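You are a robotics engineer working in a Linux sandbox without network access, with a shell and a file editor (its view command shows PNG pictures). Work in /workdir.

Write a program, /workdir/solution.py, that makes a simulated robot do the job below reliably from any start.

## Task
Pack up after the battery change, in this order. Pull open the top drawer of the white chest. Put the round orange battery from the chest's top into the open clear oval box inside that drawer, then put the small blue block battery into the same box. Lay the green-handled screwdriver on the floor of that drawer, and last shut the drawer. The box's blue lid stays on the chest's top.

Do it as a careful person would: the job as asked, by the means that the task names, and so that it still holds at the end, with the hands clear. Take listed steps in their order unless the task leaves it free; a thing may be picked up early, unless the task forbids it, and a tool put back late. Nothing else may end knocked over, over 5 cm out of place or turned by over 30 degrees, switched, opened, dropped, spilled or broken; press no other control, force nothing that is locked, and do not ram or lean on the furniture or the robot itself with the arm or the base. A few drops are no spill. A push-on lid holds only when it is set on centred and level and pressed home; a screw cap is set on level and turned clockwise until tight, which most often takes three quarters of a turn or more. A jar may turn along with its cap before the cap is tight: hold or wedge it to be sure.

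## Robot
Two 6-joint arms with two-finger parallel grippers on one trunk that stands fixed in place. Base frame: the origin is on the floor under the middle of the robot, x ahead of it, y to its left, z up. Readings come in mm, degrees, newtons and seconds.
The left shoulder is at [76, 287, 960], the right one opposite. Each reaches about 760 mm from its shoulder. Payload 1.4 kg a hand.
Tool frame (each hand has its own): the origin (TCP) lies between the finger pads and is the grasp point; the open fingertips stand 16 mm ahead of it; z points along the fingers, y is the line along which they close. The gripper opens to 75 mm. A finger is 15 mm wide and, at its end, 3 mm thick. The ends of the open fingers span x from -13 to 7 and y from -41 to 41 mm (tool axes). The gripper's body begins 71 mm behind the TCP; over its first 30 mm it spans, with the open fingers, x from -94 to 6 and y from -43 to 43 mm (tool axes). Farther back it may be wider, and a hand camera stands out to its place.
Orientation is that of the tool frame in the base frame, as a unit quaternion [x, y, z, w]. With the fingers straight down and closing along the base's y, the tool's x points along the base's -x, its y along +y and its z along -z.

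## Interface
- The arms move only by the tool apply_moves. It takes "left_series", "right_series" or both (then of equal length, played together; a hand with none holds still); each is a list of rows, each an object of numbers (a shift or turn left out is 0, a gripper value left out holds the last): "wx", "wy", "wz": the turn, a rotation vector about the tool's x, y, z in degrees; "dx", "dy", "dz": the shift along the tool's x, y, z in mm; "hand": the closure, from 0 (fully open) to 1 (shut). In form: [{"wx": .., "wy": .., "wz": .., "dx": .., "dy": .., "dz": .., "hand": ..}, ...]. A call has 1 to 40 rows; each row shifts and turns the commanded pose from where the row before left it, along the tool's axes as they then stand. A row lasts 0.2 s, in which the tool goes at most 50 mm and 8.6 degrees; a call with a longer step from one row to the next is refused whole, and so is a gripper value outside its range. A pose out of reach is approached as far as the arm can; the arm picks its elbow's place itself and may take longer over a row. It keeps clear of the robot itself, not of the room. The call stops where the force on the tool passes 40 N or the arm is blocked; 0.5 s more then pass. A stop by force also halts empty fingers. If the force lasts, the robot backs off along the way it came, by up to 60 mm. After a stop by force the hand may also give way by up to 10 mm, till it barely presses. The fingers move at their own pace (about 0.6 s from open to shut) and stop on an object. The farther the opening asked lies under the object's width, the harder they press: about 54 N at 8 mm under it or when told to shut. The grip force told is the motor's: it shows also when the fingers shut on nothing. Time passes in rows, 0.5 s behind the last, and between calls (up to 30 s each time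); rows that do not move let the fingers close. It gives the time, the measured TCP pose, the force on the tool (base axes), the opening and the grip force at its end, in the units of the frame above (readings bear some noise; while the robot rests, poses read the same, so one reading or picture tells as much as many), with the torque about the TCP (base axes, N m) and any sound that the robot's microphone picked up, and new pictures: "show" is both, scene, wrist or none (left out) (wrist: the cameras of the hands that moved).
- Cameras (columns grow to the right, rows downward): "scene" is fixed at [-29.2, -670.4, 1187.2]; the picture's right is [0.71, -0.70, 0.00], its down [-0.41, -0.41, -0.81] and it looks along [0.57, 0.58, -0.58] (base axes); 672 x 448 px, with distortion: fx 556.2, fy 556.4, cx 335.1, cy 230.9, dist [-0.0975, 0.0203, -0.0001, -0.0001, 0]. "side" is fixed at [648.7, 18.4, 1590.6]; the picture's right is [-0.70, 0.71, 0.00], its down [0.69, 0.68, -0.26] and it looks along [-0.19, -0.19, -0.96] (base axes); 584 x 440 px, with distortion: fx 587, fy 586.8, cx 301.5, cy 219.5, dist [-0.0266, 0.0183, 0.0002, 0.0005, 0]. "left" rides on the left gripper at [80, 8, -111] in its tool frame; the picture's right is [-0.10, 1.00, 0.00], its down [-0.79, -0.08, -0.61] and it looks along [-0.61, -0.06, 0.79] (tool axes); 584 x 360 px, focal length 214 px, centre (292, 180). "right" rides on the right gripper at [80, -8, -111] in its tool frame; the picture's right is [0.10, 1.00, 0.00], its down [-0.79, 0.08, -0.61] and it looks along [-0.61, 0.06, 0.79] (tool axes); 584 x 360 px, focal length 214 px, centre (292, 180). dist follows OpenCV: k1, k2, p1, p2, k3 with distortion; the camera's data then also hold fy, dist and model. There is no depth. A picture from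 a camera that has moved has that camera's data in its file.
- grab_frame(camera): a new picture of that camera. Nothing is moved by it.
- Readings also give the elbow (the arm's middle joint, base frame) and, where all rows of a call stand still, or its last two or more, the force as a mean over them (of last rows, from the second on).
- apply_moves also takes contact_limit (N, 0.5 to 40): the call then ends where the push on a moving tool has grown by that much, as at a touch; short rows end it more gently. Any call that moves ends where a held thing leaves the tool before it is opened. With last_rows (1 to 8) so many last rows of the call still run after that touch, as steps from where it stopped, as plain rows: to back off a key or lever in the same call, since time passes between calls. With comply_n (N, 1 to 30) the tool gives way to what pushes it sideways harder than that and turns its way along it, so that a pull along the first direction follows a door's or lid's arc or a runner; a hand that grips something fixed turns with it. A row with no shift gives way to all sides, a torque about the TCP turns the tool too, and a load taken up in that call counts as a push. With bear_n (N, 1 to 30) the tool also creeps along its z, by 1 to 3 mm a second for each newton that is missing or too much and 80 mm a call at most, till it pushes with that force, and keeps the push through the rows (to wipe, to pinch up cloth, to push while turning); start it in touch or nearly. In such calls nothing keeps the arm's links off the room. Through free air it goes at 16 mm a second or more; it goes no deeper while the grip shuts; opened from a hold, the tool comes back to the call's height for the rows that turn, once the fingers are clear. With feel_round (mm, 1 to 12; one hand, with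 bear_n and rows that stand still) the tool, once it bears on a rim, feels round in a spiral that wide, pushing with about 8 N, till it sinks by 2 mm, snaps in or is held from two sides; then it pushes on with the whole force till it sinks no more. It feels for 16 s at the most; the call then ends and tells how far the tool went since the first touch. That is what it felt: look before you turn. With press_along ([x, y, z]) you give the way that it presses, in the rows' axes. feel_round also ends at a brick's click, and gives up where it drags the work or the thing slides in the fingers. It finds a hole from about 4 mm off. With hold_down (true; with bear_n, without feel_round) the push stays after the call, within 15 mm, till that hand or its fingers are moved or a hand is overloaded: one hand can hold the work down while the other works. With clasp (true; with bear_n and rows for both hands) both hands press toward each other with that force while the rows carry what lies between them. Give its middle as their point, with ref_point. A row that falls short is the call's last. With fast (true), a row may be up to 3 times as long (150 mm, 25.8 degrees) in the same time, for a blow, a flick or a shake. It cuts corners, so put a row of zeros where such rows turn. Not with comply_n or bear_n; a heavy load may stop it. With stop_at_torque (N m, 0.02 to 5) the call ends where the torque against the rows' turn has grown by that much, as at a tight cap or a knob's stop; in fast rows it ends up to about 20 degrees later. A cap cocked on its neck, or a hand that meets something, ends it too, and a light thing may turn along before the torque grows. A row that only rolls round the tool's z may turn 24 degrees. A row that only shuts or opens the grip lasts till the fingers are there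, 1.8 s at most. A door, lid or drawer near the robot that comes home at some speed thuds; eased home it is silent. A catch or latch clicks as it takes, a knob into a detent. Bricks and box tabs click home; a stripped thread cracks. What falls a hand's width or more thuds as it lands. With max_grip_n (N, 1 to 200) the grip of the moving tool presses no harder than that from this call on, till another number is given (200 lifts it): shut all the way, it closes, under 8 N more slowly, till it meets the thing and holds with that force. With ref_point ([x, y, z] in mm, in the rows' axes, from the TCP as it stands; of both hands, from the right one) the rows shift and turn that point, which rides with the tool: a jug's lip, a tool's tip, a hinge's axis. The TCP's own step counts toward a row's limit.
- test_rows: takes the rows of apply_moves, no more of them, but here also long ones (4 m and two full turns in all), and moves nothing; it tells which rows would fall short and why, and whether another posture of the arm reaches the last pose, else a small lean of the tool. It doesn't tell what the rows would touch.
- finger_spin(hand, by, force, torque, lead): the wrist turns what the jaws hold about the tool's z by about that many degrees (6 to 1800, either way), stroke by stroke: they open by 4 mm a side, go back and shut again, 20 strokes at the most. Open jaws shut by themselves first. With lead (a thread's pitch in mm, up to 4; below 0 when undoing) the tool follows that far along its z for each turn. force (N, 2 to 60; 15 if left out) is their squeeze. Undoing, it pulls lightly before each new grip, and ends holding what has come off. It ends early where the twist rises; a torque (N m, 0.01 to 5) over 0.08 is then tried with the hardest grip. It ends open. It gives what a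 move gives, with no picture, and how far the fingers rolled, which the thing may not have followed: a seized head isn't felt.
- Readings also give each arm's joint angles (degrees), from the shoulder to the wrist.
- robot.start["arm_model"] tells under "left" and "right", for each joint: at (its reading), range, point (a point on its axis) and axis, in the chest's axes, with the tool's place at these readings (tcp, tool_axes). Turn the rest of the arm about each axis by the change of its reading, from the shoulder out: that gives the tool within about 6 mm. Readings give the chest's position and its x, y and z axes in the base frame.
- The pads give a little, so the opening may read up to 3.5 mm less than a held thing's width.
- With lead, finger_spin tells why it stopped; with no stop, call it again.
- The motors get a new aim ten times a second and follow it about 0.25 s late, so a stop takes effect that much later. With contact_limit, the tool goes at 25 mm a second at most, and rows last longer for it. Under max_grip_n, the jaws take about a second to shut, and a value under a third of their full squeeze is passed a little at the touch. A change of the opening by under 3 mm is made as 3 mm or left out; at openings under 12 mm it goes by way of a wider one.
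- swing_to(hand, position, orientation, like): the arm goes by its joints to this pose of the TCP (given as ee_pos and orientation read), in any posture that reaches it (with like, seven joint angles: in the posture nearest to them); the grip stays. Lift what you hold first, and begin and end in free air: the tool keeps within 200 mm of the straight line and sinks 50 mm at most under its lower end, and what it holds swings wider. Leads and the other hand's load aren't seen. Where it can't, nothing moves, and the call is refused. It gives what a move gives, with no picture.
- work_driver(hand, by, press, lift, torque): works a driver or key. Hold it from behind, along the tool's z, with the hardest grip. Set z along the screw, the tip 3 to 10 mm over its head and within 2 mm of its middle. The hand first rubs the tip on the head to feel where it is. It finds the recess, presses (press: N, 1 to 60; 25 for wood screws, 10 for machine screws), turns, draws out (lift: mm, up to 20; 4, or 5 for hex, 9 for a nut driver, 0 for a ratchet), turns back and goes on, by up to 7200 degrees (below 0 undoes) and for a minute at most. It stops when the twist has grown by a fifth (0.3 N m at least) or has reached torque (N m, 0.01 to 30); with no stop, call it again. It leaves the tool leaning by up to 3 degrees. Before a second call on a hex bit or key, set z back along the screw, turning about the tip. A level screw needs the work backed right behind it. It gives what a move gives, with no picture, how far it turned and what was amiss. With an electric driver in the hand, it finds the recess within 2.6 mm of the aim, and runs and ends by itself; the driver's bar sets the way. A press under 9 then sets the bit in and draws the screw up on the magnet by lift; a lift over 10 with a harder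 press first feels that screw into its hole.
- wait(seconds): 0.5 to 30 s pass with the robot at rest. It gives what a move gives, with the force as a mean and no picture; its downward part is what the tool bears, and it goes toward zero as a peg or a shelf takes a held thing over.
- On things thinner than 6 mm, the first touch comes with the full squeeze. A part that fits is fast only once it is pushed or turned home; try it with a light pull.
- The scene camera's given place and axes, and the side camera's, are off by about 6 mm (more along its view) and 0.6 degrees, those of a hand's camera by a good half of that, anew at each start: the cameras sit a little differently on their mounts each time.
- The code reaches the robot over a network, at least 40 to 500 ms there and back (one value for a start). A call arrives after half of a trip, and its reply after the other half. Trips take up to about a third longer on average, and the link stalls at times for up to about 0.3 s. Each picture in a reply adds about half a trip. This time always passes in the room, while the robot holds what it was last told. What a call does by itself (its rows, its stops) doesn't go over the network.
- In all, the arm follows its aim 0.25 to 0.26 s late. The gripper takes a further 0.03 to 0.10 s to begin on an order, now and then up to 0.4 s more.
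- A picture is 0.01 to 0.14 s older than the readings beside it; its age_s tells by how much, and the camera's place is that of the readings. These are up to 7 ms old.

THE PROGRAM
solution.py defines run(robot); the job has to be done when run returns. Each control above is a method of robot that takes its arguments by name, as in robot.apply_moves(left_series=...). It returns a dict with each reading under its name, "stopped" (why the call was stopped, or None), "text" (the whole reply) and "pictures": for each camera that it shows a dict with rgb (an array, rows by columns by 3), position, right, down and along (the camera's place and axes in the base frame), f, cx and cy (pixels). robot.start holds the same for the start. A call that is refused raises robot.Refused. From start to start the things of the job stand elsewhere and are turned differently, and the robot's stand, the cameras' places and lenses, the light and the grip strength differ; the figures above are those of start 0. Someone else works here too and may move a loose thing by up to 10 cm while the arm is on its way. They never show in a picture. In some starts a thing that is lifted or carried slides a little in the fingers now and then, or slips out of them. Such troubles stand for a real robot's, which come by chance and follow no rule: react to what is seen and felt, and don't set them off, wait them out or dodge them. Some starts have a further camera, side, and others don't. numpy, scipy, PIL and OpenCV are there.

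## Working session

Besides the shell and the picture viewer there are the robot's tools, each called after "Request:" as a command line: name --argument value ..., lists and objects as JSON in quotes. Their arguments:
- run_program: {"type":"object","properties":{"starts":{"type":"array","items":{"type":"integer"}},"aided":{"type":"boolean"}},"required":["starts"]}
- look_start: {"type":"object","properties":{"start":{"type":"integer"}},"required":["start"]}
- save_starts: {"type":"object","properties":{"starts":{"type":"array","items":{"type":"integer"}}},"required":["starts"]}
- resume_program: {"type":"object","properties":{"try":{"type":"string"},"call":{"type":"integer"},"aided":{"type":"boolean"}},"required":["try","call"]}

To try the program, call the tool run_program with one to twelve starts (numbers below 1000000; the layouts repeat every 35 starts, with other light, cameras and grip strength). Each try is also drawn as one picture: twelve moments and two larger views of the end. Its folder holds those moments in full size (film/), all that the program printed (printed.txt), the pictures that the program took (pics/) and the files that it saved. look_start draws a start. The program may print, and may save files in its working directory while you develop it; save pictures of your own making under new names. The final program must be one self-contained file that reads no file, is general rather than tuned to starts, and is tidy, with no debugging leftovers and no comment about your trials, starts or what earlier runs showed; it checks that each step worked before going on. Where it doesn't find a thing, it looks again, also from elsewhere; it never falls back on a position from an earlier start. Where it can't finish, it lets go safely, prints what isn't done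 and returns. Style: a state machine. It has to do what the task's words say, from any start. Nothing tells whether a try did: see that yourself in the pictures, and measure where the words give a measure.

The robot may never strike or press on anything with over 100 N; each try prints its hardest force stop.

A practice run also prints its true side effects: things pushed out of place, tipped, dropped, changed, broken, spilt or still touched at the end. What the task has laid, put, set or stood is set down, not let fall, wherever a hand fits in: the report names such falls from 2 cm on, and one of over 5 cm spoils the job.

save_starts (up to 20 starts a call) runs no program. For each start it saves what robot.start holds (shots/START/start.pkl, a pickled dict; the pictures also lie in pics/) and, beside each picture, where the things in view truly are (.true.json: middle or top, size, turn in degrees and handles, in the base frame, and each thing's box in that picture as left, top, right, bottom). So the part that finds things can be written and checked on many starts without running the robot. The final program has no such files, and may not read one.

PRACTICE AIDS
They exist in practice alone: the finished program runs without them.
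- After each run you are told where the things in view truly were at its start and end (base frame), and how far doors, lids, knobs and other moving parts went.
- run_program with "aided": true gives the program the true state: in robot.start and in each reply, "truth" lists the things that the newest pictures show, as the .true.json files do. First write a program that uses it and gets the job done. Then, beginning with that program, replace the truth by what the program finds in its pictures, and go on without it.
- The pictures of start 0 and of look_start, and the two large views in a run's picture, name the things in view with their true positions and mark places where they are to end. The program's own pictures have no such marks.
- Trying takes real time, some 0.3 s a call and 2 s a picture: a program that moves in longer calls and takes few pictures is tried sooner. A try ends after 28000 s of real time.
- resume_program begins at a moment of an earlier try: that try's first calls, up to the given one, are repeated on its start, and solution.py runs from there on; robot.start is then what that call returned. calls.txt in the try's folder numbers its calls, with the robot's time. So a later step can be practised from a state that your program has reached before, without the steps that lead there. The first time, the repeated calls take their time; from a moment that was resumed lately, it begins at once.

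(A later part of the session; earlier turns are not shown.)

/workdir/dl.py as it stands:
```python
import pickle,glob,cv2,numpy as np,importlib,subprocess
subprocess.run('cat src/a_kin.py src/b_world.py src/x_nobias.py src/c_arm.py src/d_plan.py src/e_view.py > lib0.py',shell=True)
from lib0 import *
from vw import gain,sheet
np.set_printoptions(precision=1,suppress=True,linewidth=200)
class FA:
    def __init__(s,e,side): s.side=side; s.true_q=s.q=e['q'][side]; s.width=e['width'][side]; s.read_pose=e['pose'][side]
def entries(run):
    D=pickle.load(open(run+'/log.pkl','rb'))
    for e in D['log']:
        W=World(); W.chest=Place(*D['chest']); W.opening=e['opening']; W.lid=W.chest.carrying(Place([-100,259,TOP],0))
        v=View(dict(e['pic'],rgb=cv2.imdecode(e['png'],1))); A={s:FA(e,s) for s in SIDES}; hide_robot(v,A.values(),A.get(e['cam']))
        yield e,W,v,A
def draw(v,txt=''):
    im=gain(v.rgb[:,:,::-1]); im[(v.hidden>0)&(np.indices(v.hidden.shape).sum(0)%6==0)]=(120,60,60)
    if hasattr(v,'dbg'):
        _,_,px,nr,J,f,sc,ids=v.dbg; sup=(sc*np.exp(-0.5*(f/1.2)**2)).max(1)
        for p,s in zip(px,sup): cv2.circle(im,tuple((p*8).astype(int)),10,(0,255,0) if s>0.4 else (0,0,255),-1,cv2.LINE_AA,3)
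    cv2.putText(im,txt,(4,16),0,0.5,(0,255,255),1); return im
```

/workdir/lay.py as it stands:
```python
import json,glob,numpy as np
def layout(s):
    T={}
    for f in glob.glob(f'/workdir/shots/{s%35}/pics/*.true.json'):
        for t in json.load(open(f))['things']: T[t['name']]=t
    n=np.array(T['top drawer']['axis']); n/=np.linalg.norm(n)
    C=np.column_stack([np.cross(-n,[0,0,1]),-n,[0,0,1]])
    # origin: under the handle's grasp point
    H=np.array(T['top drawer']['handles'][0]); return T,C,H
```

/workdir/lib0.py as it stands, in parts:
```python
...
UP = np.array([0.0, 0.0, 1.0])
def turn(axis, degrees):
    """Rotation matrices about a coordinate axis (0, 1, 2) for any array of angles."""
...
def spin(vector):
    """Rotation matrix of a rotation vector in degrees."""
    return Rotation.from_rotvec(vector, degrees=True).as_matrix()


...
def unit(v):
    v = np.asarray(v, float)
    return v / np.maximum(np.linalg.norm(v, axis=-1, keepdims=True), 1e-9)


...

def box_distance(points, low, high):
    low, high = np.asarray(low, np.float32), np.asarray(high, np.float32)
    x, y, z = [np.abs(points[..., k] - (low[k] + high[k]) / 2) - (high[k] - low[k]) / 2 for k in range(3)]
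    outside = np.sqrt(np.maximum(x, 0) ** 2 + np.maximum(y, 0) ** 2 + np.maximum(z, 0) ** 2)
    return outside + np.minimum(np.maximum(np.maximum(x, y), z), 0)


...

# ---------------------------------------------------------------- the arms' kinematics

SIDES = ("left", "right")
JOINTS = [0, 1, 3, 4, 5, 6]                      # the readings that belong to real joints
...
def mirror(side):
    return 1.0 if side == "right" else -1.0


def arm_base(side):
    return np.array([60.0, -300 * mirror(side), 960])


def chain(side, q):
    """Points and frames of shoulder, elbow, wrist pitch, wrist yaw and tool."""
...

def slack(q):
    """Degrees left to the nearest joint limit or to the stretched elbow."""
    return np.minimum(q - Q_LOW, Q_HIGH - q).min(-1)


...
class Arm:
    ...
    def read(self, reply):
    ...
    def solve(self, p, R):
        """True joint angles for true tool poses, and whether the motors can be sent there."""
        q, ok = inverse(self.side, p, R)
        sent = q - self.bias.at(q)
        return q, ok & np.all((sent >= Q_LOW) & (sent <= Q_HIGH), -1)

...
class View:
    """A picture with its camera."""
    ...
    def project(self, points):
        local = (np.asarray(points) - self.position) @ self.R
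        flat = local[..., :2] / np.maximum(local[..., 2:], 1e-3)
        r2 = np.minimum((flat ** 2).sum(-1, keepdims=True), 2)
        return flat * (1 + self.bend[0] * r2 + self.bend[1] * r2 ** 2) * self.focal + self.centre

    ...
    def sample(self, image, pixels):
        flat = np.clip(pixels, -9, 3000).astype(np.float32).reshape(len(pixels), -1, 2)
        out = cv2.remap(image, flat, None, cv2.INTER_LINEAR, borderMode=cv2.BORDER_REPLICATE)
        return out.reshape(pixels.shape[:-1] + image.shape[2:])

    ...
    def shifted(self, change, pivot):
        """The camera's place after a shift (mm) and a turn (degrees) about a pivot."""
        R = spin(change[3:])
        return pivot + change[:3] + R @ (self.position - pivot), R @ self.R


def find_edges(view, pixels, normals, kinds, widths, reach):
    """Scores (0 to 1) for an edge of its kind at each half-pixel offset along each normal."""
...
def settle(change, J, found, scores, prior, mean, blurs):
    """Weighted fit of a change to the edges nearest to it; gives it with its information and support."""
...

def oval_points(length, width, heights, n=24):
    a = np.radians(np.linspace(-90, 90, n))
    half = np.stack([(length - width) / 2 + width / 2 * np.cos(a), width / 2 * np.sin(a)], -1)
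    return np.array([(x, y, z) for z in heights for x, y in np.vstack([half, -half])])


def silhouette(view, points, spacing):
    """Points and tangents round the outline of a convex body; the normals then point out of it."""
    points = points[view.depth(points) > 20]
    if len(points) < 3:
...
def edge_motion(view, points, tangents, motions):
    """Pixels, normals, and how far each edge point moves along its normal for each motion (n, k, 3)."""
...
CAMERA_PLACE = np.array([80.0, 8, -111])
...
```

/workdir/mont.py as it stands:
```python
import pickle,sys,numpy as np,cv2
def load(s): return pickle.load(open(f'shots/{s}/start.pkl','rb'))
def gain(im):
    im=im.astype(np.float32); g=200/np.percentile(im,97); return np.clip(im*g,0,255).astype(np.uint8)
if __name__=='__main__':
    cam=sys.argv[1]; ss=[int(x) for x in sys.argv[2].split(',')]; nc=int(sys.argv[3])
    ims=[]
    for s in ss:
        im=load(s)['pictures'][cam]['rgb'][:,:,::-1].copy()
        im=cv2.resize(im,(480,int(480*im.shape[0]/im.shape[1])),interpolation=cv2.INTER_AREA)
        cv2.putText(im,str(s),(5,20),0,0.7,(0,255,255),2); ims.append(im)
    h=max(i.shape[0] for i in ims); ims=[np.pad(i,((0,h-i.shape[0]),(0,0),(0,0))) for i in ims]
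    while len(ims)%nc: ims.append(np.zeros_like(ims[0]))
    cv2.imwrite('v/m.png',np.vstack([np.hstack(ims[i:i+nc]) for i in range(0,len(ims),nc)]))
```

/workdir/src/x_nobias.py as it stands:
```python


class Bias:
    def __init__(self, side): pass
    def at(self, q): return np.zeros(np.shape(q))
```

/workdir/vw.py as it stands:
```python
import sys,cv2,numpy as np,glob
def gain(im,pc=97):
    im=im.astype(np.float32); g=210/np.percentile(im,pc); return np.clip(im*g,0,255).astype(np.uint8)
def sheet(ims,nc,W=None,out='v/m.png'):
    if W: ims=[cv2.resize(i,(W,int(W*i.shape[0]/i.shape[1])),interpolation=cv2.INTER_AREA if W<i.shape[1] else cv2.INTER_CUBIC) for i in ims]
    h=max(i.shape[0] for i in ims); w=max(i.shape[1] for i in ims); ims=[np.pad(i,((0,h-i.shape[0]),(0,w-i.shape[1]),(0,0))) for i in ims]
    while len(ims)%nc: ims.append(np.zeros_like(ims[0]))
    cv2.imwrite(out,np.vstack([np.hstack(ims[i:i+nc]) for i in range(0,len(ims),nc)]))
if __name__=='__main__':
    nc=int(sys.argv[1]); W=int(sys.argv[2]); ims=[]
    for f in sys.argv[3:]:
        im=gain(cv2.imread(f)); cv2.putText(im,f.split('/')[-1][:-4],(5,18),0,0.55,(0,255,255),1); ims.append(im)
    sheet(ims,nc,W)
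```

```bash
cd /workdir && cat > fitb.py <<'EOF'
from dl import *
from scipy.optimize import minimize
REG=pickle.load(open('reg.pkl','rb'))
P0=np.diag(1/np.array([8,8,8,3,3,3,.3])**2)
def jac(side,q):
    pts,fr=chain(side,q); s=mirror(side); upper,fore,wrist,tool=fr
    ax=[s*UP,upper[:,1],upper[:,1],upper[:,1],s*wrist[:,0],s*tool[:,2]]; at=[arm_base(side),pts[0],pts[1],pts[2],pts[3],pts[3]]
    J=np.array([np.r_[np.radians(np.cross(a,pts[4]-p)),a] for a,p in zip(ax,at)]).T
    ms=[((pts[0]+pts[1])/2,1.0,1),((pts[1]+pts[2])/2,0.9,2),((pts[2]+pts[3])/2,0.45,3),(pts[3]+tool@[0,0,70.],0.8,5)]
    tau=np.array([sum(m*9.81e-3*np.cross(c-p,-UP)@a for c,m,j in ms if j>=i) for i,(a,p) in enumerate(zip(ax,at))])
    return J,tau,pts[4],tool
def feats(side,r):
    q=r['q'][side]; J,tau,p,R=jac(side,q); F={}
    F['off']=J; F['grav']=J[:,1:5]*tau[1:5]; F['back']=J[:,1:5]*np.tanh(tau[1:5]/0.1); F['dir']=J*np.clip((r['aim'][side]-q)/0.2,-1,1)
    F['sin']=np.hstack([J*np.sin(np.radians(q)),J*np.cos(np.radians(q))]); F['sin2']=np.hstack([J*np.sin(2*np.radians(q)),J*np.cos(2*np.radians(q))])
    cam=R@(CAMERA_PLACE*[1,-mirror(side),1])
    F['camt']=np.vstack([R,np.zeros((3,3))]); F['camr']=np.vstack([np.radians(np.cross(R.T,-cam)).T,R])
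    F['toolr']=np.vstack([np.zeros((3,3)),R])
    F['baset']=np.vstack([np.eye(3),np.zeros((3,3))]); F['baser']=np.vstack([np.radians(np.cross(np.eye(3),p-arm_base(side))).T,np.eye(3)])
    return F,J
data=[]
for run in REG:
    for side in SIDES:
        g=[]
        for r in REG[run]:
            if r['cam']==side and r['n']>80 and r['sup']>0.55 and r['tag'] not in('pulled','athandle'):
                Ifull=r['I']+P0*np.diag([0.02]*6+[1]); y=np.linalg.solve(Ifull,(r['I']+P0)@r['c']); C=np.linalg.inv(Ifull)[:6,:6]
                g.append((y[:6],C,*feats(side,r),r))
        if len(g)>2: data.append((run,side,g))
print(len(data),sum(len(g) for _,_,g in data))
names=['off0','off1','off2','off3','off4','off5','grav','back','dir','sin','sin2','camt','camr','toolr','baset','baser','jn','infl','tn']
def build(th,g):
    s=dict(zip(names,np.exp(th[:len(names)]))); mean=th[len(names):]
    H=np.vstack([np.hstack([F['off']*[s['off%d'%i] for i in range(6)]]+[F[k]*s[k] for k in names[6:16]]) for y,C,F,J,r in g])
    K=H@H.T
    for i,(y,C,F,J,r) in enumerate(g): K[6*i:6*i+6,6*i:6*i+6]+=C*s['infl']**2+J@J.T*s['jn']**2+np.diag([1,1,1,0,0,0])*s['tn']**2
    res=np.concatenate([y-np.hstack([F['grav'],F['back'],F['dir'],F['off']])@mean for y,C,F,J,r in g])
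    return K,res
def nll(th):
    t=0
    for _,_,g in data:
        K,res=build(th,g); L=np.linalg.cholesky(K); z=np.linalg.solve(L,res); t+=0.5*z@z+np.log(np.diag(L)).sum()
    return t
def loo(th):
    out=[]
    for run,side,g in data:
        K,res=build(th,g); Ki=np.linalg.inv(K); a=Ki@res
        for i in range(len(g)):
            b=slice(6*i,6*i+6); e=np.linalg.solve(Ki[b,b],a[b]); out.append((e@Ki[b,b]@e,e,run,side,i))
    return out
th=np.r_[np.log([1.5]*6+[.05,.2,.1,.2,.1,2,.4,.3,1,.3,.1,1.5,.5]),np.zeros(20)]
for it in range(2):
    th=minimize(nll,th,method='L-BFGS-B',options=dict(maxiter=45)).x
    L=loo(th); print(nll(th),{k:round(float(v),3) for k,v in zip(names,np.exp(th))}); print(np.round(th[len(names):],3).tolist())
    bad={(r,s,i) for m,e,r,s,i in L if m>25}; print('bad',len(bad)); print('loo rms',np.sqrt(np.mean([e**2 for m,e,*_ in L if m<25],0)), 'median',np.median([np.abs(e) for m,e,*_ in L],0))
    data=[(r,s,[x for i,x in enumerate(g) if (r,s,i) not in bad]) for r,s,g in data]
EOF
export OMP_NUM_THREADS=1 OPENBLAS_NUM_THREADS=1; time python3 fitb.py
```

```text
30 202
811.4531232501544 {'off0': 0.177, 'off1': 0.187, 'off2': 0.283, 'off3': 2.168, 'off4': 1.497, 'off5': 2.34, 'grav': 0.011, 'back': 0.05, 'dir': 0.01, 'sin': 0.033, 'sin2': 0.045, 'camt': 2.91, 'camr': 0.142, 'toolr': 0.183, 'baset': 5.579, 'baser': 0.525, 'jn': 0.007, 'infl': 2.043, 'tn': 0.993}
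[0.065, 0.032, 0.358, -0.654, -0.117, 0.231, 0.094, 0.323, -0.114, -0.053, -0.015, -0.014, 0.045, -0.026, -0.02, -0.117, 0.057, -0.364, 0.159, 0.16]
bad 5
loo rms [2.8 2.6 1.5 0.4 0.3 0.3] median [1.5 1.6 0.9 0.2 0.2 0.2]
652.0098746450769 {'off0': 0.154, 'off1': 0.136, 'off2': 0.171, 'off3': 2.258, 'off4': 1.507, 'off5': 2.595, 'grav': 0.008, 'back': 0.033, 'dir': 0.01, 'sin': 0.029, 'sin2': 0.031, 'camt': 3.138, 'camr': 0.145, 'toolr': 0.172, 'baset': 5.462, 'baser': 0.532, 'jn': 0.007, 'infl': 1.77, 'tn': 0.749}
[0.064, 0.023, 0.294, -0.392, -0.095, 0.205, 0.153, 0.292, -0.114, -0.055, -0.017, -0.008, 0.03, -0.035, 0.04, -0.095, 0.183, -0.509, 0.092, 0.205]
bad 8
loo rms [2.4 2.4 1.4 0.4 0.2 0.3] median [1.4 1.4 0.7 0.2 0.2 0.2]
real	0m24.179s
user	0m24.105s
sys	0m0.044s
```

```bash
cd /workdir
cat > t6.py <<'EOF'
from dl import *
from mont import load
ims=[]
for s,cam in ((2,'left'),(9,'right'),(5,'left'),(12,'right')):
    st=load(s); v=View(st['pictures'][cam]); p=np.array(st[cam+'_ee_pos']); R=Rotation.from_quat(st[cam+'_orientation']).as_matrix(); w=st[cam+'_grip_width']
    print(s,cam,R.T@(v.position-p),v.focal,v.centre,v.rgb.shape,w, (R.T@v.R).round(3).tolist())
    im=gain(v.rgb[:,:,::-1]**0.6); h,wd=im.shape[:2]
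    k=3; im=cv2.resize(im,None,fx=k,fy=k,interpolation=cv2.INTER_CUBIC)
    for sg in (-1,1):
        for P in ((5,sg*w/2,16),(-7,sg*w/2,16),(5,sg*(w/2+3),16),(5,sg*w/2,-40),(5,sg*(w/2+10),-20),(-45,sg*w/2,-25)):
            cv2.circle(im,tuple(((v.project(p+R@np.array(P))+0.5)*k).astype(int)),3,(0,0,255),-1)
    ims.append(im[int(h*0.35)*k:, (wd//2-150)*k:(wd//2+150)*k])
sheet(ims,2)
EOF
python3 t6.py
```

```text
2 left [  80.8    7.7 -109.9] [213.5 213.5] [291.5 179.5] (360, 584, 3) 75.1 [[-0.099, -0.786, -0.611], [0.995, -0.078, -0.061], [0.001, -0.614, 0.79]]
9 right [  80.1   -8.3 -111.8] [213.5 213.5] [291.5 179.5] (360, 584, 3) 75.0 [[0.097, -0.788, -0.609], [0.995, 0.077, 0.06], [-0.0, -0.611, 0.791]]
5 left [  80.2    7.7 -110.1] [213.5 213.5] [291.5 179.5] (360, 584, 3) 74.9 [[-0.099, -0.787, -0.609], [0.995, -0.078, -0.061], [0.0, -0.612, 0.791]]
12 right [  80.7   -7.7 -111.2] [213.5 213.5] [291.5 179.5] (360, 584, 3) 74.9 [[0.098, -0.788, -0.608], [0.995, 0.078, 0.059], [0.001, -0.611, 0.791]]
```

View /workdir/v/m.png

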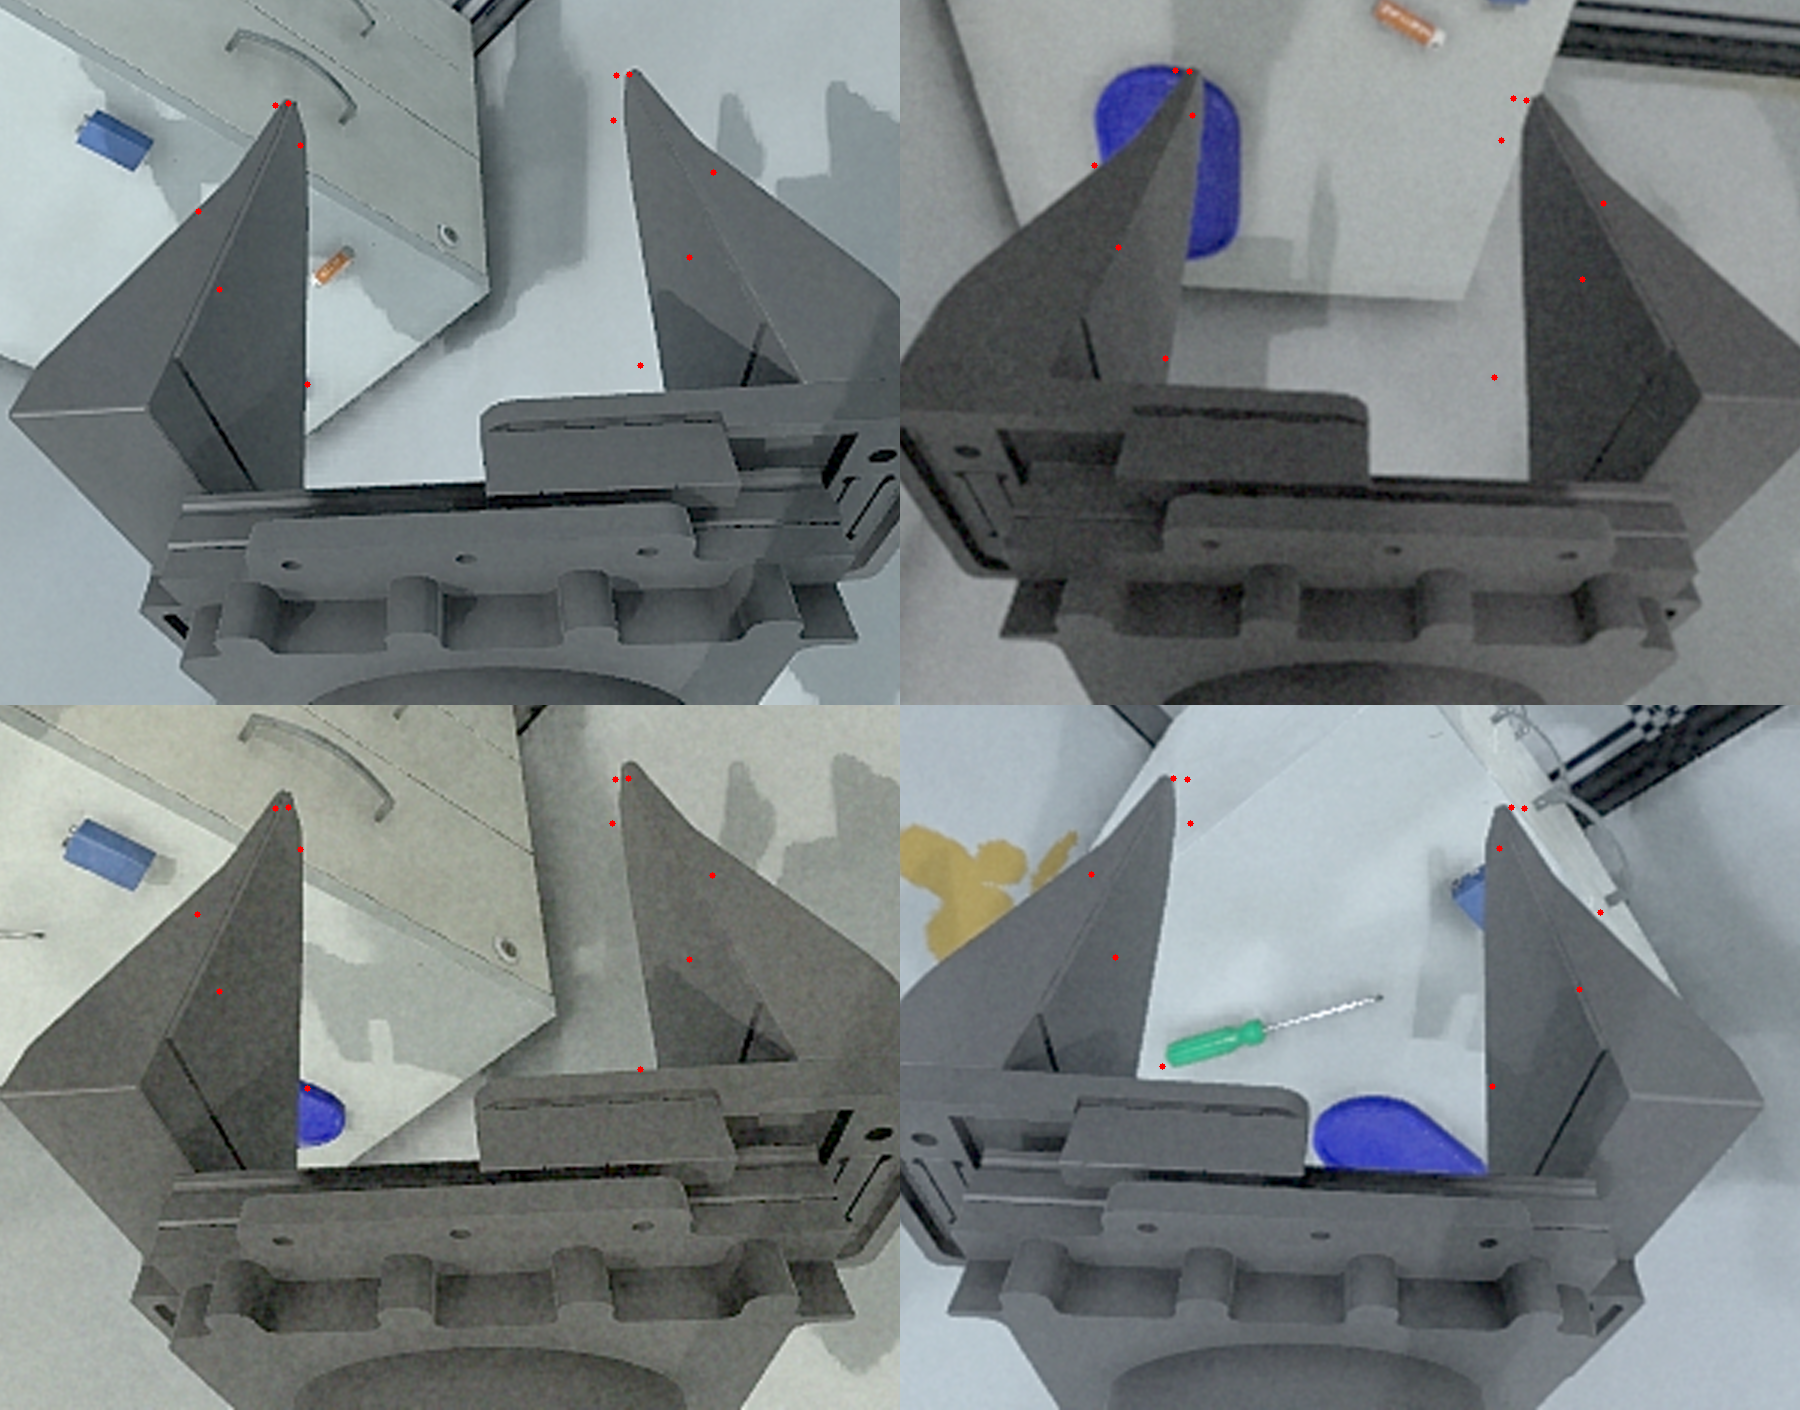

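```bash
cd /workdir && cat > fitf.py <<'EOF'
from dl import *
from mont import load
V=[]
for s in range(40):
    st=load(s)
    for cam in SIDES:
        v=View(st['pictures'][cam]); p=np.array(st[cam+'_ee_pos']); R=Rotation.from_quat(st[cam+'_orientation']).as_matrix()
        v.position=R.T@(v.position-p); v.R=R.T@v.R; v.given=(v.position.copy(),v.R.copy()); v.w=st[cam+'_grip_width']; v.c=np.zeros(6); v.cam=cam; V.append(v)
ZO=np.array([14,8,2,-4,-10,-16,-22,-28,-34,-40,-46,-52.]); T=np.interp(-ZO,(-16,12,52),(2.5,8,24))
ZI=np.array([13,8,2,-4,-10,-16,-22,-28,-34.]); B=np.interp(-ZI,(-16,25,42),(-7,-45,-70))
cov=np.diag([3,3,3,.3,.3,.3])**2; prior=np.linalg.inv(cov); rng=np.random.default_rng(0)
def pts(v):
    P=[];Tn=[];M=[]
    for s in (-1,1):
        o=np.c_[np.full(len(ZO),5.),s*(v.w/2+T),ZO]; i=np.c_[B,np.full(len(ZI),s*v.w/2),ZI]
        P+=[o,i]; Tn+=[unit(np.gradient(o,axis=0)),unit(np.gradient(i,axis=0))]; M+=[np.tile([0,s,0.],(len(o),1)),np.tile([1.,0,0],(len(i),1))]
    return np.vstack(P),np.vstack(Tn),np.vstack(M)
for it in range(8):
    res=[]; sups=[]
    for v in V:
        for reach,blurs in ((14,(8,5,3,2)),(8,(3,2,1.5,1))):
            v.position,v.R=v.given; v.position,v.R=v.shifted(v.c,v.given[0])
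            P,Tn,M=pts(v); mo=np.zeros((len(P),7,3)); mo[:,:3]=-np.eye(3); mo[:,3:6]=-np.radians(np.cross(np.eye(3),(P-v.position)[:,None])); mo[:,6]=M
            px,nr,J=edge_motion(v,P,Tn,mo); f,sc=find_edges(v,px,nr,np.zeros(len(P),int),np.zeros(len(P)),reach)
            sc=sc*(np.abs(v.sample(v.log,px[:,None]+(f[...,None]+2)*nr[:,None])[...,0]-v.sample(v.log,px[:,None]+(f[...,None]-2)*nr[:,None])[...,0])>0.3)
            st,I,sup=settle(np.zeros(6),J[:,:6],f,sc,prior,-v.c,blurs); v.c=v.c+st
        m=f-(J[:,:6]@st)[:,None]; k=np.argmax(sc*np.exp(-0.5*(m/4)**2),1); r=m[np.arange(len(m)),k]/J[:,6]; r[sc[np.arange(len(m)),k]<0.5]=np.nan
        res+=list(r.reshape(2,-1)); sups.append(sup.mean())
    d=np.nanmedian(res,0); T=T+d[:len(T)]; B=B+d[len(T):]
    C=np.array([v.c for v in V])
    print(np.mean(sups).round(2),np.min(sups).round(2),'mean',C.mean(0).round(2).tolist(),'sd',C.std(0).round(2).tolist())
print(T,B,np.nanmedian(np.abs(np.array(res)-d),0)); print(np.sqrt(np.diag(np.linalg.inv(I+prior))).round(2).tolist())
for cam in SIDES: print(cam,np.mean([v.c for v in V if v.cam==cam],0), np.std([v.position for v in V if v.cam==cam],0), np.std([v.given[0] for v in V if v.cam==cam],0))
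EOF
export OMP_NUM_THREADS=1 OPENBLAS_NUM_THREADS=1; time python3 fitf.py
```

```text
0.69 0.54 mean [-2.08, 0.01, 3.13, -0.01, 0.1, 0.0] sd [2.36, 2.15, 1.8, 0.07, 0.05, 0.06]
0.86 0.7 mean [-1.36, 0.02, 1.65, -0.01, -0.03, 0.0] sd [2.51, 2.16, 2.52, 0.08, 0.05, 0.06]
0.89 0.75 mean [-1.25, 0.01, 1.17, -0.01, -0.01, 0.0] sd [2.56, 2.16, 2.69, 0.09, 0.05, 0.06]
0.9 0.76 mean [-1.16, 0.02, 0.87, -0.01, -0.01, 0.0] sd [2.57, 2.16, 2.71, 0.09, 0.05, 0.06]
0.9 0.76 mean [-1.09, 0.01, 0.65, -0.01, -0.01, 0.0] sd [2.57, 2.16, 2.72, 0.09, 0.05, 0.06]
0.9 0.76 mean [-1.02, 0.02, 0.47, -0.01, -0.01, 0.0] sd [2.57, 2.16, 2.71, 0.09, 0.05, 0.06]
0.9 0.76 mean [-0.97, 0.02, 0.32, -0.01, -0.01, 0.0] sd [2.57, 2.16, 2.7, 0.09, 0.05, 0.06]
0.9 0.76 mean [-0.93, 0.02, 0.2, -0.01, -0.01, 0.0] sd [2.57, 2.16, 2.7, 0.09, 0.05, 0.06]
[ 3.2  4.   5.   6.1  7.3  9.3 11.9 14.4 16.9 19.5 22.  23.9] [ -6.  -10.7 -16.1 -20.5 -24.1 -27.7 -31.3 -34.8 -39.2] [0.2 0.1 0.1 0.1 0.1 0.1 0.1 0.1 0.1 0.1 0.1 0.5 0.9 0.8 0.6 0.5 0.5 0.7 1.  1.3 1.8]
[0.63, 0.78, 1.28, 0.26, 0.28, 0.28]
left [-1.5 -0.4  0.2  0.  -0.  -0. ] [2.4 2.5 1.8] [0.4 0.3 0.4]
right [-0.4  0.4  0.2 -0.1  0.   0. ] [1.9 1.6 1.5] [0.4 0.4 0.2]
real	0m4.111s
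user	0m3.722s
sys	0m0.311s
```

```bash
cd /workdir && sed -i 's/np.full(len(ZO),5.)/np.full(len(ZO),6.)/; s/for it in range(8)/for it in range(14)/' fitf.py && export OMP_NUM_THREADS=1 OPENBLAS_NUM_THREADS=1; python3 fitf.py | tail -6
cat > fitb2.py <<'EOF'
exec(open('fitb.py').read().split("th=np.r_")[0])
base=np.log([.15,.15,.2,2.3,1.5,2.6,1e-3,1e-3,1e-3,1e-3,1e-3,3,.2,1e-3,5.5,.53,1e-3,1.8,.8])
th=np.r_[base,[0.064, 0.023, 0.294, -0.392, -0.095, 0.205, 0.153, 0.292, -0.114, -0.055, -0.017, -0.008, 0.03, -0.035, 0.04, -0.095, 0.183, -0.509, 0.092, 0.205]]
L=loo(th); bad={(r,s,i) for m,e,r,s,i in L if m>25}; data=[(r,s,[x for i,x in enumerate(g) if (r,s,i) not in bad]) for r,s,g in data]
for name,free in (('none',[]),('off',range(14,20)),('grav',range(4)),('grav+off',[0,1,2,3,14,15,16,17,18,19]),('grav+back',range(8)),('grav+dir',[0,1,2,3,8,9,10]),('grav+back+dir',range(14))):
    free=list(free)
    def full(x): m=np.zeros(20); m[free]=x; return np.r_[base,m]
    x=minimize(lambda x:nll(full(x)),np.zeros(len(free)),method='L-BFGS-B').x if free else []
    L=loo(full(x)); print(name,round(nll(full(x)),1),np.round(x,3).tolist(),np.median([np.abs(e) for m,e,*_ in L],0).round(2).tolist())
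EOF
python3 fitb2.py
```

```text
0.9 0.76 mean [-0.01, 0.02, 0.13, -0.01, -0.0, 0.0] sd [2.57, 2.16, 2.7, 0.09, 0.05, 0.06]
0.9 0.74 mean [0.01, 0.02, 0.09, -0.01, -0.0, 0.0] sd [2.57, 2.16, 2.7, 0.09, 0.05, 0.06]
[ 3.2  3.9  5.   6.1  7.2  9.2 11.8 14.3 16.8 19.4 21.9 23.8] [ -4.9  -9.8 -15.1 -19.4 -23.1 -26.7 -30.4 -33.8 -38.2] [0.2 0.1 0.1 0.1 0.1 0.1 0.1 0.1 0.1 0.1 0.1 0.5 0.9 0.8 0.6 0.5 0.5 0.7 0.9 1.3 1.7]
[0.63, 0.78, 1.28, 0.26, 0.28, 0.28]
left [-0.6 -0.4  0.1  0.  -0.   0. ] [2.4 2.5 1.7] [0.4 0.3 0.4]
right [ 0.6  0.4  0.1 -0.1  0.   0. ] [1.9 1.6 1.5] [0.4 0.4 0.2]
30 202
none 852.3 [] [1.64, 1.37, 1.03, 0.25, 0.21, 0.16]
off 787.9 [-0.051, 0.306, 0.605, -0.528, -0.067, 0.214] [1.62, 1.39, 0.97, 0.25, 0.21, 0.15]
grav 663.5 [0.047, 0.06, 0.511, 0.428] [1.7, 1.17, 0.86, 0.21, 0.17, 0.15]
grav+off 650.3 [0.053, 0.044, 0.497, 0.558, 0.013, -0.251, 0.527, -0.59, 0.056, 0.257] [1.76, 1.22, 0.95, 0.2, 0.18, 0.15]
grav+back 620.5 [0.041, 0.02, 0.316, -0.938, 0.142, 0.184, 0.143, 0.333] [1.57, 1.24, 0.95, 0.2, 0.14, 0.15]
grav+dir 587.4 [0.06, 0.074, 0.514, 0.698, -0.116, -0.056, 0.003] [1.55, 1.25, 0.76, 0.2, 0.18, 0.13]
grav+back+dir 551.8 [0.056, 0.032, 0.333, -0.356, 0.015, 0.179, 0.129, 0.274, -0.105, -0.055, -0.012, -0.02, 0.021, -0.025] [1.42, 1.37, 0.76, 0.19, 0.15, 0.14]
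```

```bash
cd /workdir && mkdir -p old && cp -r src old/src1 && cp dl.py lib0.py old/ && python3 - <<'EOF'
import re
s=open('src/a_kin.py').read()
s=s.replace('''def box_distance(''','''class Frame:
    """A rigid frame: its origin and its axes, given in the frame above it."""

    def __init__(self, origin=(0, 0, 0), R=np.eye(3)):
        self.origin, self.R = np.array(origin, float), np.array(R, float)

    @property
    def yaw(self):
        return float(np.degrees(np.arctan2(self.R[1, 0], self.R[0, 0])))

    def outward(self, points):
        points = np.asarray(points)
        kind = np.result_type(points.dtype, np.float32)
        return points @ self.R.T.astype(kind) + self.origin.astype(kind)

    def inward(self, points):
        points = np.asarray(points)
        kind = np.result_type(points.dtype, np.float32)
        return (points - self.origin.astype(kind)) @ self.R.astype(kind)

    def carrying(self, other):
        return Frame(self.outward(other.origin), self.R @ other.R)

    def inverse(self):
        return Frame(self.inward(np.zeros(3)), self.R.T)

    def nudged(self, change, pivot):
        """This frame after a shift (mm) and a turn (degrees) about a pivot."""
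        R = spin(change[3:6])
        return Frame(pivot + change[:3] + R @ (self.origin - pivot), R @ self.R)


def level(x, y, z, yaw):
    return Frame((x, y, z), turn(2, yaw))


def rigid_motions(points, pivot):
    """How points move for each unit of a shift and a turn about a pivot: (n, 6, 3)."""
    turns = np.radians(np.cross(np.eye(3), (points - pivot)[:, None]))
    return np.concatenate([np.broadcast_to(np.eye(3), turns.shape), turns], 1)


def box_distance(''')
s=s.replace('''def slack(q):''','''def sag(q):
    """Degrees by which the links give under their own weight."""
    slopes = np.sin(np.radians(np.cumsum(np.asarray(q)[..., 1:4], -1) - [0, 14, 14 * 0]))
    return slopes @ np.array([[0, 0.41, 0, 0, 0, 0], [0, 0.25, 0.31, 0, 0, 0], [0, 0.08, 0.1, 0.66, 0, 0]])


def slack(q):'''.replace('14 * 0','0'))
s=s.replace('''

# ---------------------------------------------------------------- the arms' kinematics''','''

def oval_points(length, width, heights, n=24):
    a = np.radians(np.linspace(-90, 90, n))
    half = np.stack([(length - width) / 2 + width / 2 * np.cos(a), width / 2 * np.sin(a)], -1)
    return np.array([(x, y, z) for z in heights for x, y in np.vstack([half, -half])])


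# ---------------------------------------------------------------- the arms' kinematics''')
open('src/a_kin.py','w').write(s)
EOF
cat > t7.py <<'EOF'
import cv2,numpy as np
from mont import load
from vw import *
ims=[]
for s in (1,4,7,9,12,15,18,21,24,27,30,33):
    im=gain(load(s)['pictures']['scene']['rgb'][:,:,::-1]); cv2.putText(im,str(s)+(' side' if 'side' in load(s)['pictures'] else ''),(5,20),0,0.7,(0,255,255),2); ims.append(im)
sheet(ims,4,480)
EOF
python3 t7.py; python3 -c "
from lay import *
np.set_printoptions(precision=0,suppress=True)
for s in range(35):
    T,C,H=layout(s); o=H-31*(-C[:,1]); o[2]=0
    f=lambda n:(C.T@(np.array(T[n]['centre'])-o))[:2].round() if n in T else None
    cy=np.degrees(np.arctan2(C[1,0],C[0,0]))
    g=lambda n:round((T[n]['yaw']-cy+180)%360-180) if n in T else None
    print(s,o[:2],round(cy),'cell',f('zinc-carbon battery'),g('zinc-carbon battery'),'blk',f('block battery'),g('block battery'),'drv',f('cross-head screwdriver'),g('cross-head screwdriver'))
"
```

```text
0 [559. -79.] -135 cell [-26.  32.] -4 blk [94. 49.] 90 drv [ 91. 195.] -124
1 [524. -44.] -135 cell [-69. 157.] 149 blk [93. 48.] 90 drv [117. 131.] -145
2 [594.  27.] -135 cell [-107.   61.] 88 blk [93. 50.] 90 drv [189. 173.] 100
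3 [594. -44.] -135 cell [-26. 118.] -63 blk [93. 49.] 90 drv [175. 256.] 69
4 [ 390. -401.] 180 cell [ 22. 173.] 101 blk [94. 49.] 90 drv [143. 166.] -3
5 [524.  27.] -135 cell [ 1. 38.] -167 blk [94. 49.] 90 drv [173. 197.] -144
6 [594. -44.] -135 cell [-74.  85.] 90 blk [93. 49.] 90 drv [187. 185.] 51
7 [594. -44.] -135 cell [-91.  35.] -41 blk [93. 49.] 90 drv [205. 140.] 91
8 [594.  27.] -135 cell [-67.  31.] -160 blk [93. 50.] 90 drv [ 71. 143.] -17
9 [ 490. -151.] 180 cell [ 45. 104.] -116 blk [94. 49.] 90 drv [181. 229.] -112
10 [ 489. -151.] 180 cell [ -9. 143.] 168 blk [93. 49.] 90 drv [128. 267.] 112
11 [453. -44.] -135 cell [-101.  151.] 129 blk [93. 48.] 90 drv [138. 185.] 129
12 [559.  -8.] -135 cell [-124.   43.] 10 blk [94. 49.] 90 drv [ 97. 229.] -108
13 [524. -44.] -135 cell [-135.   91.] -138 blk [93. 48.] 90 drv [141. 200.] -169
14 [559.  -8.] -135 cell [-86.  28.] -41 blk [94. 49.] 90 drv [ 98. 178.] -39
15 [524. -44.] -135 cell [41. 55.] 111 blk [93. 48.] 90 drv [ 98. 204.] -22
16 [ 390. -451.] 180 cell [-115.   68.] -33 blk [94. 49.] 90 drv [162. 261.] 120
17 [453.  27.] -135 cell [-28. 162.] 46 blk [94. 49.] 90 drv [ 93. 207.] 168
18 [559. -79.] -135 cell [-110.   71.] 66 blk [94. 49.] 90 drv [102. 136.] 160
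19 [594. -44.] -135 cell [  4. 145.] 82 blk [93. 49.] 90 drv [ 98. 246.] 79
20 [594. -44.] -135 cell [-63.  84.] 102 blk [93. 49.] 90 drv [119. 122.] -155
21 [ 440. -201.] 180 cell [-143.   78.] 47 blk [94. 49.] 90 drv [ 52. 179.] -180
22 [524. -44.] -135 cell [-126.  120.] -48 blk [93. 48.] 90 drv [ 93. 185.] 117
23 [524. 381.] -135 cell [-88.  39.] -36 blk [94. 49.] 90 drv [175. 121.] 17
24 [ 524. -114.] -135 cell [-37. 148.] -109 blk [94. 49.] 90 drv [113. 200.] 105
25 [594.  27.] -135 cell [ 95. 154.] -66 blk [93. 50.] 90 drv [211. 128.] 84
26 [524. -44.] -135 cell [-144.   52.] 26 blk [93. 48.] 90 drv [ 58. 185.] 0
27 [ 390. -401.] 180 cell [ 65. 105.] -53 blk [94. 49.] 90 drv [171. 121.] 90
28 [ 490. -151.] 180 cell [-62.  48.] 1 blk [94. 49.] 90 drv [ 96. 220.] -47
29 [559. -79.] -135 cell [-127.  105.] 165 blk [94. 49.] 90 drv [102. 212.] -166
30 [ 440. -301.] 180 cell [-76.  37.] -121 blk [94. 49.] 90 drv [144. 253.] -32
31 [559. -79.] -135 cell [-119.   78.] -146 blk [94. 49.] 90 drv [163. 248.] 137
32 [ 490. -251.] 180 cell [ 48. 140.] 17 blk [94. 49.] 90 drv [121. 250.] -76
33 [ 440. -451.] 180 cell [31. 33.] -17 blk [94. 49.] 90 drv [157. 142.] 154
34 [ 390. -501.] 180 cell [-55. 108.] -109 blk [94. 49.] 90 drv [199. 212.] -75
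```

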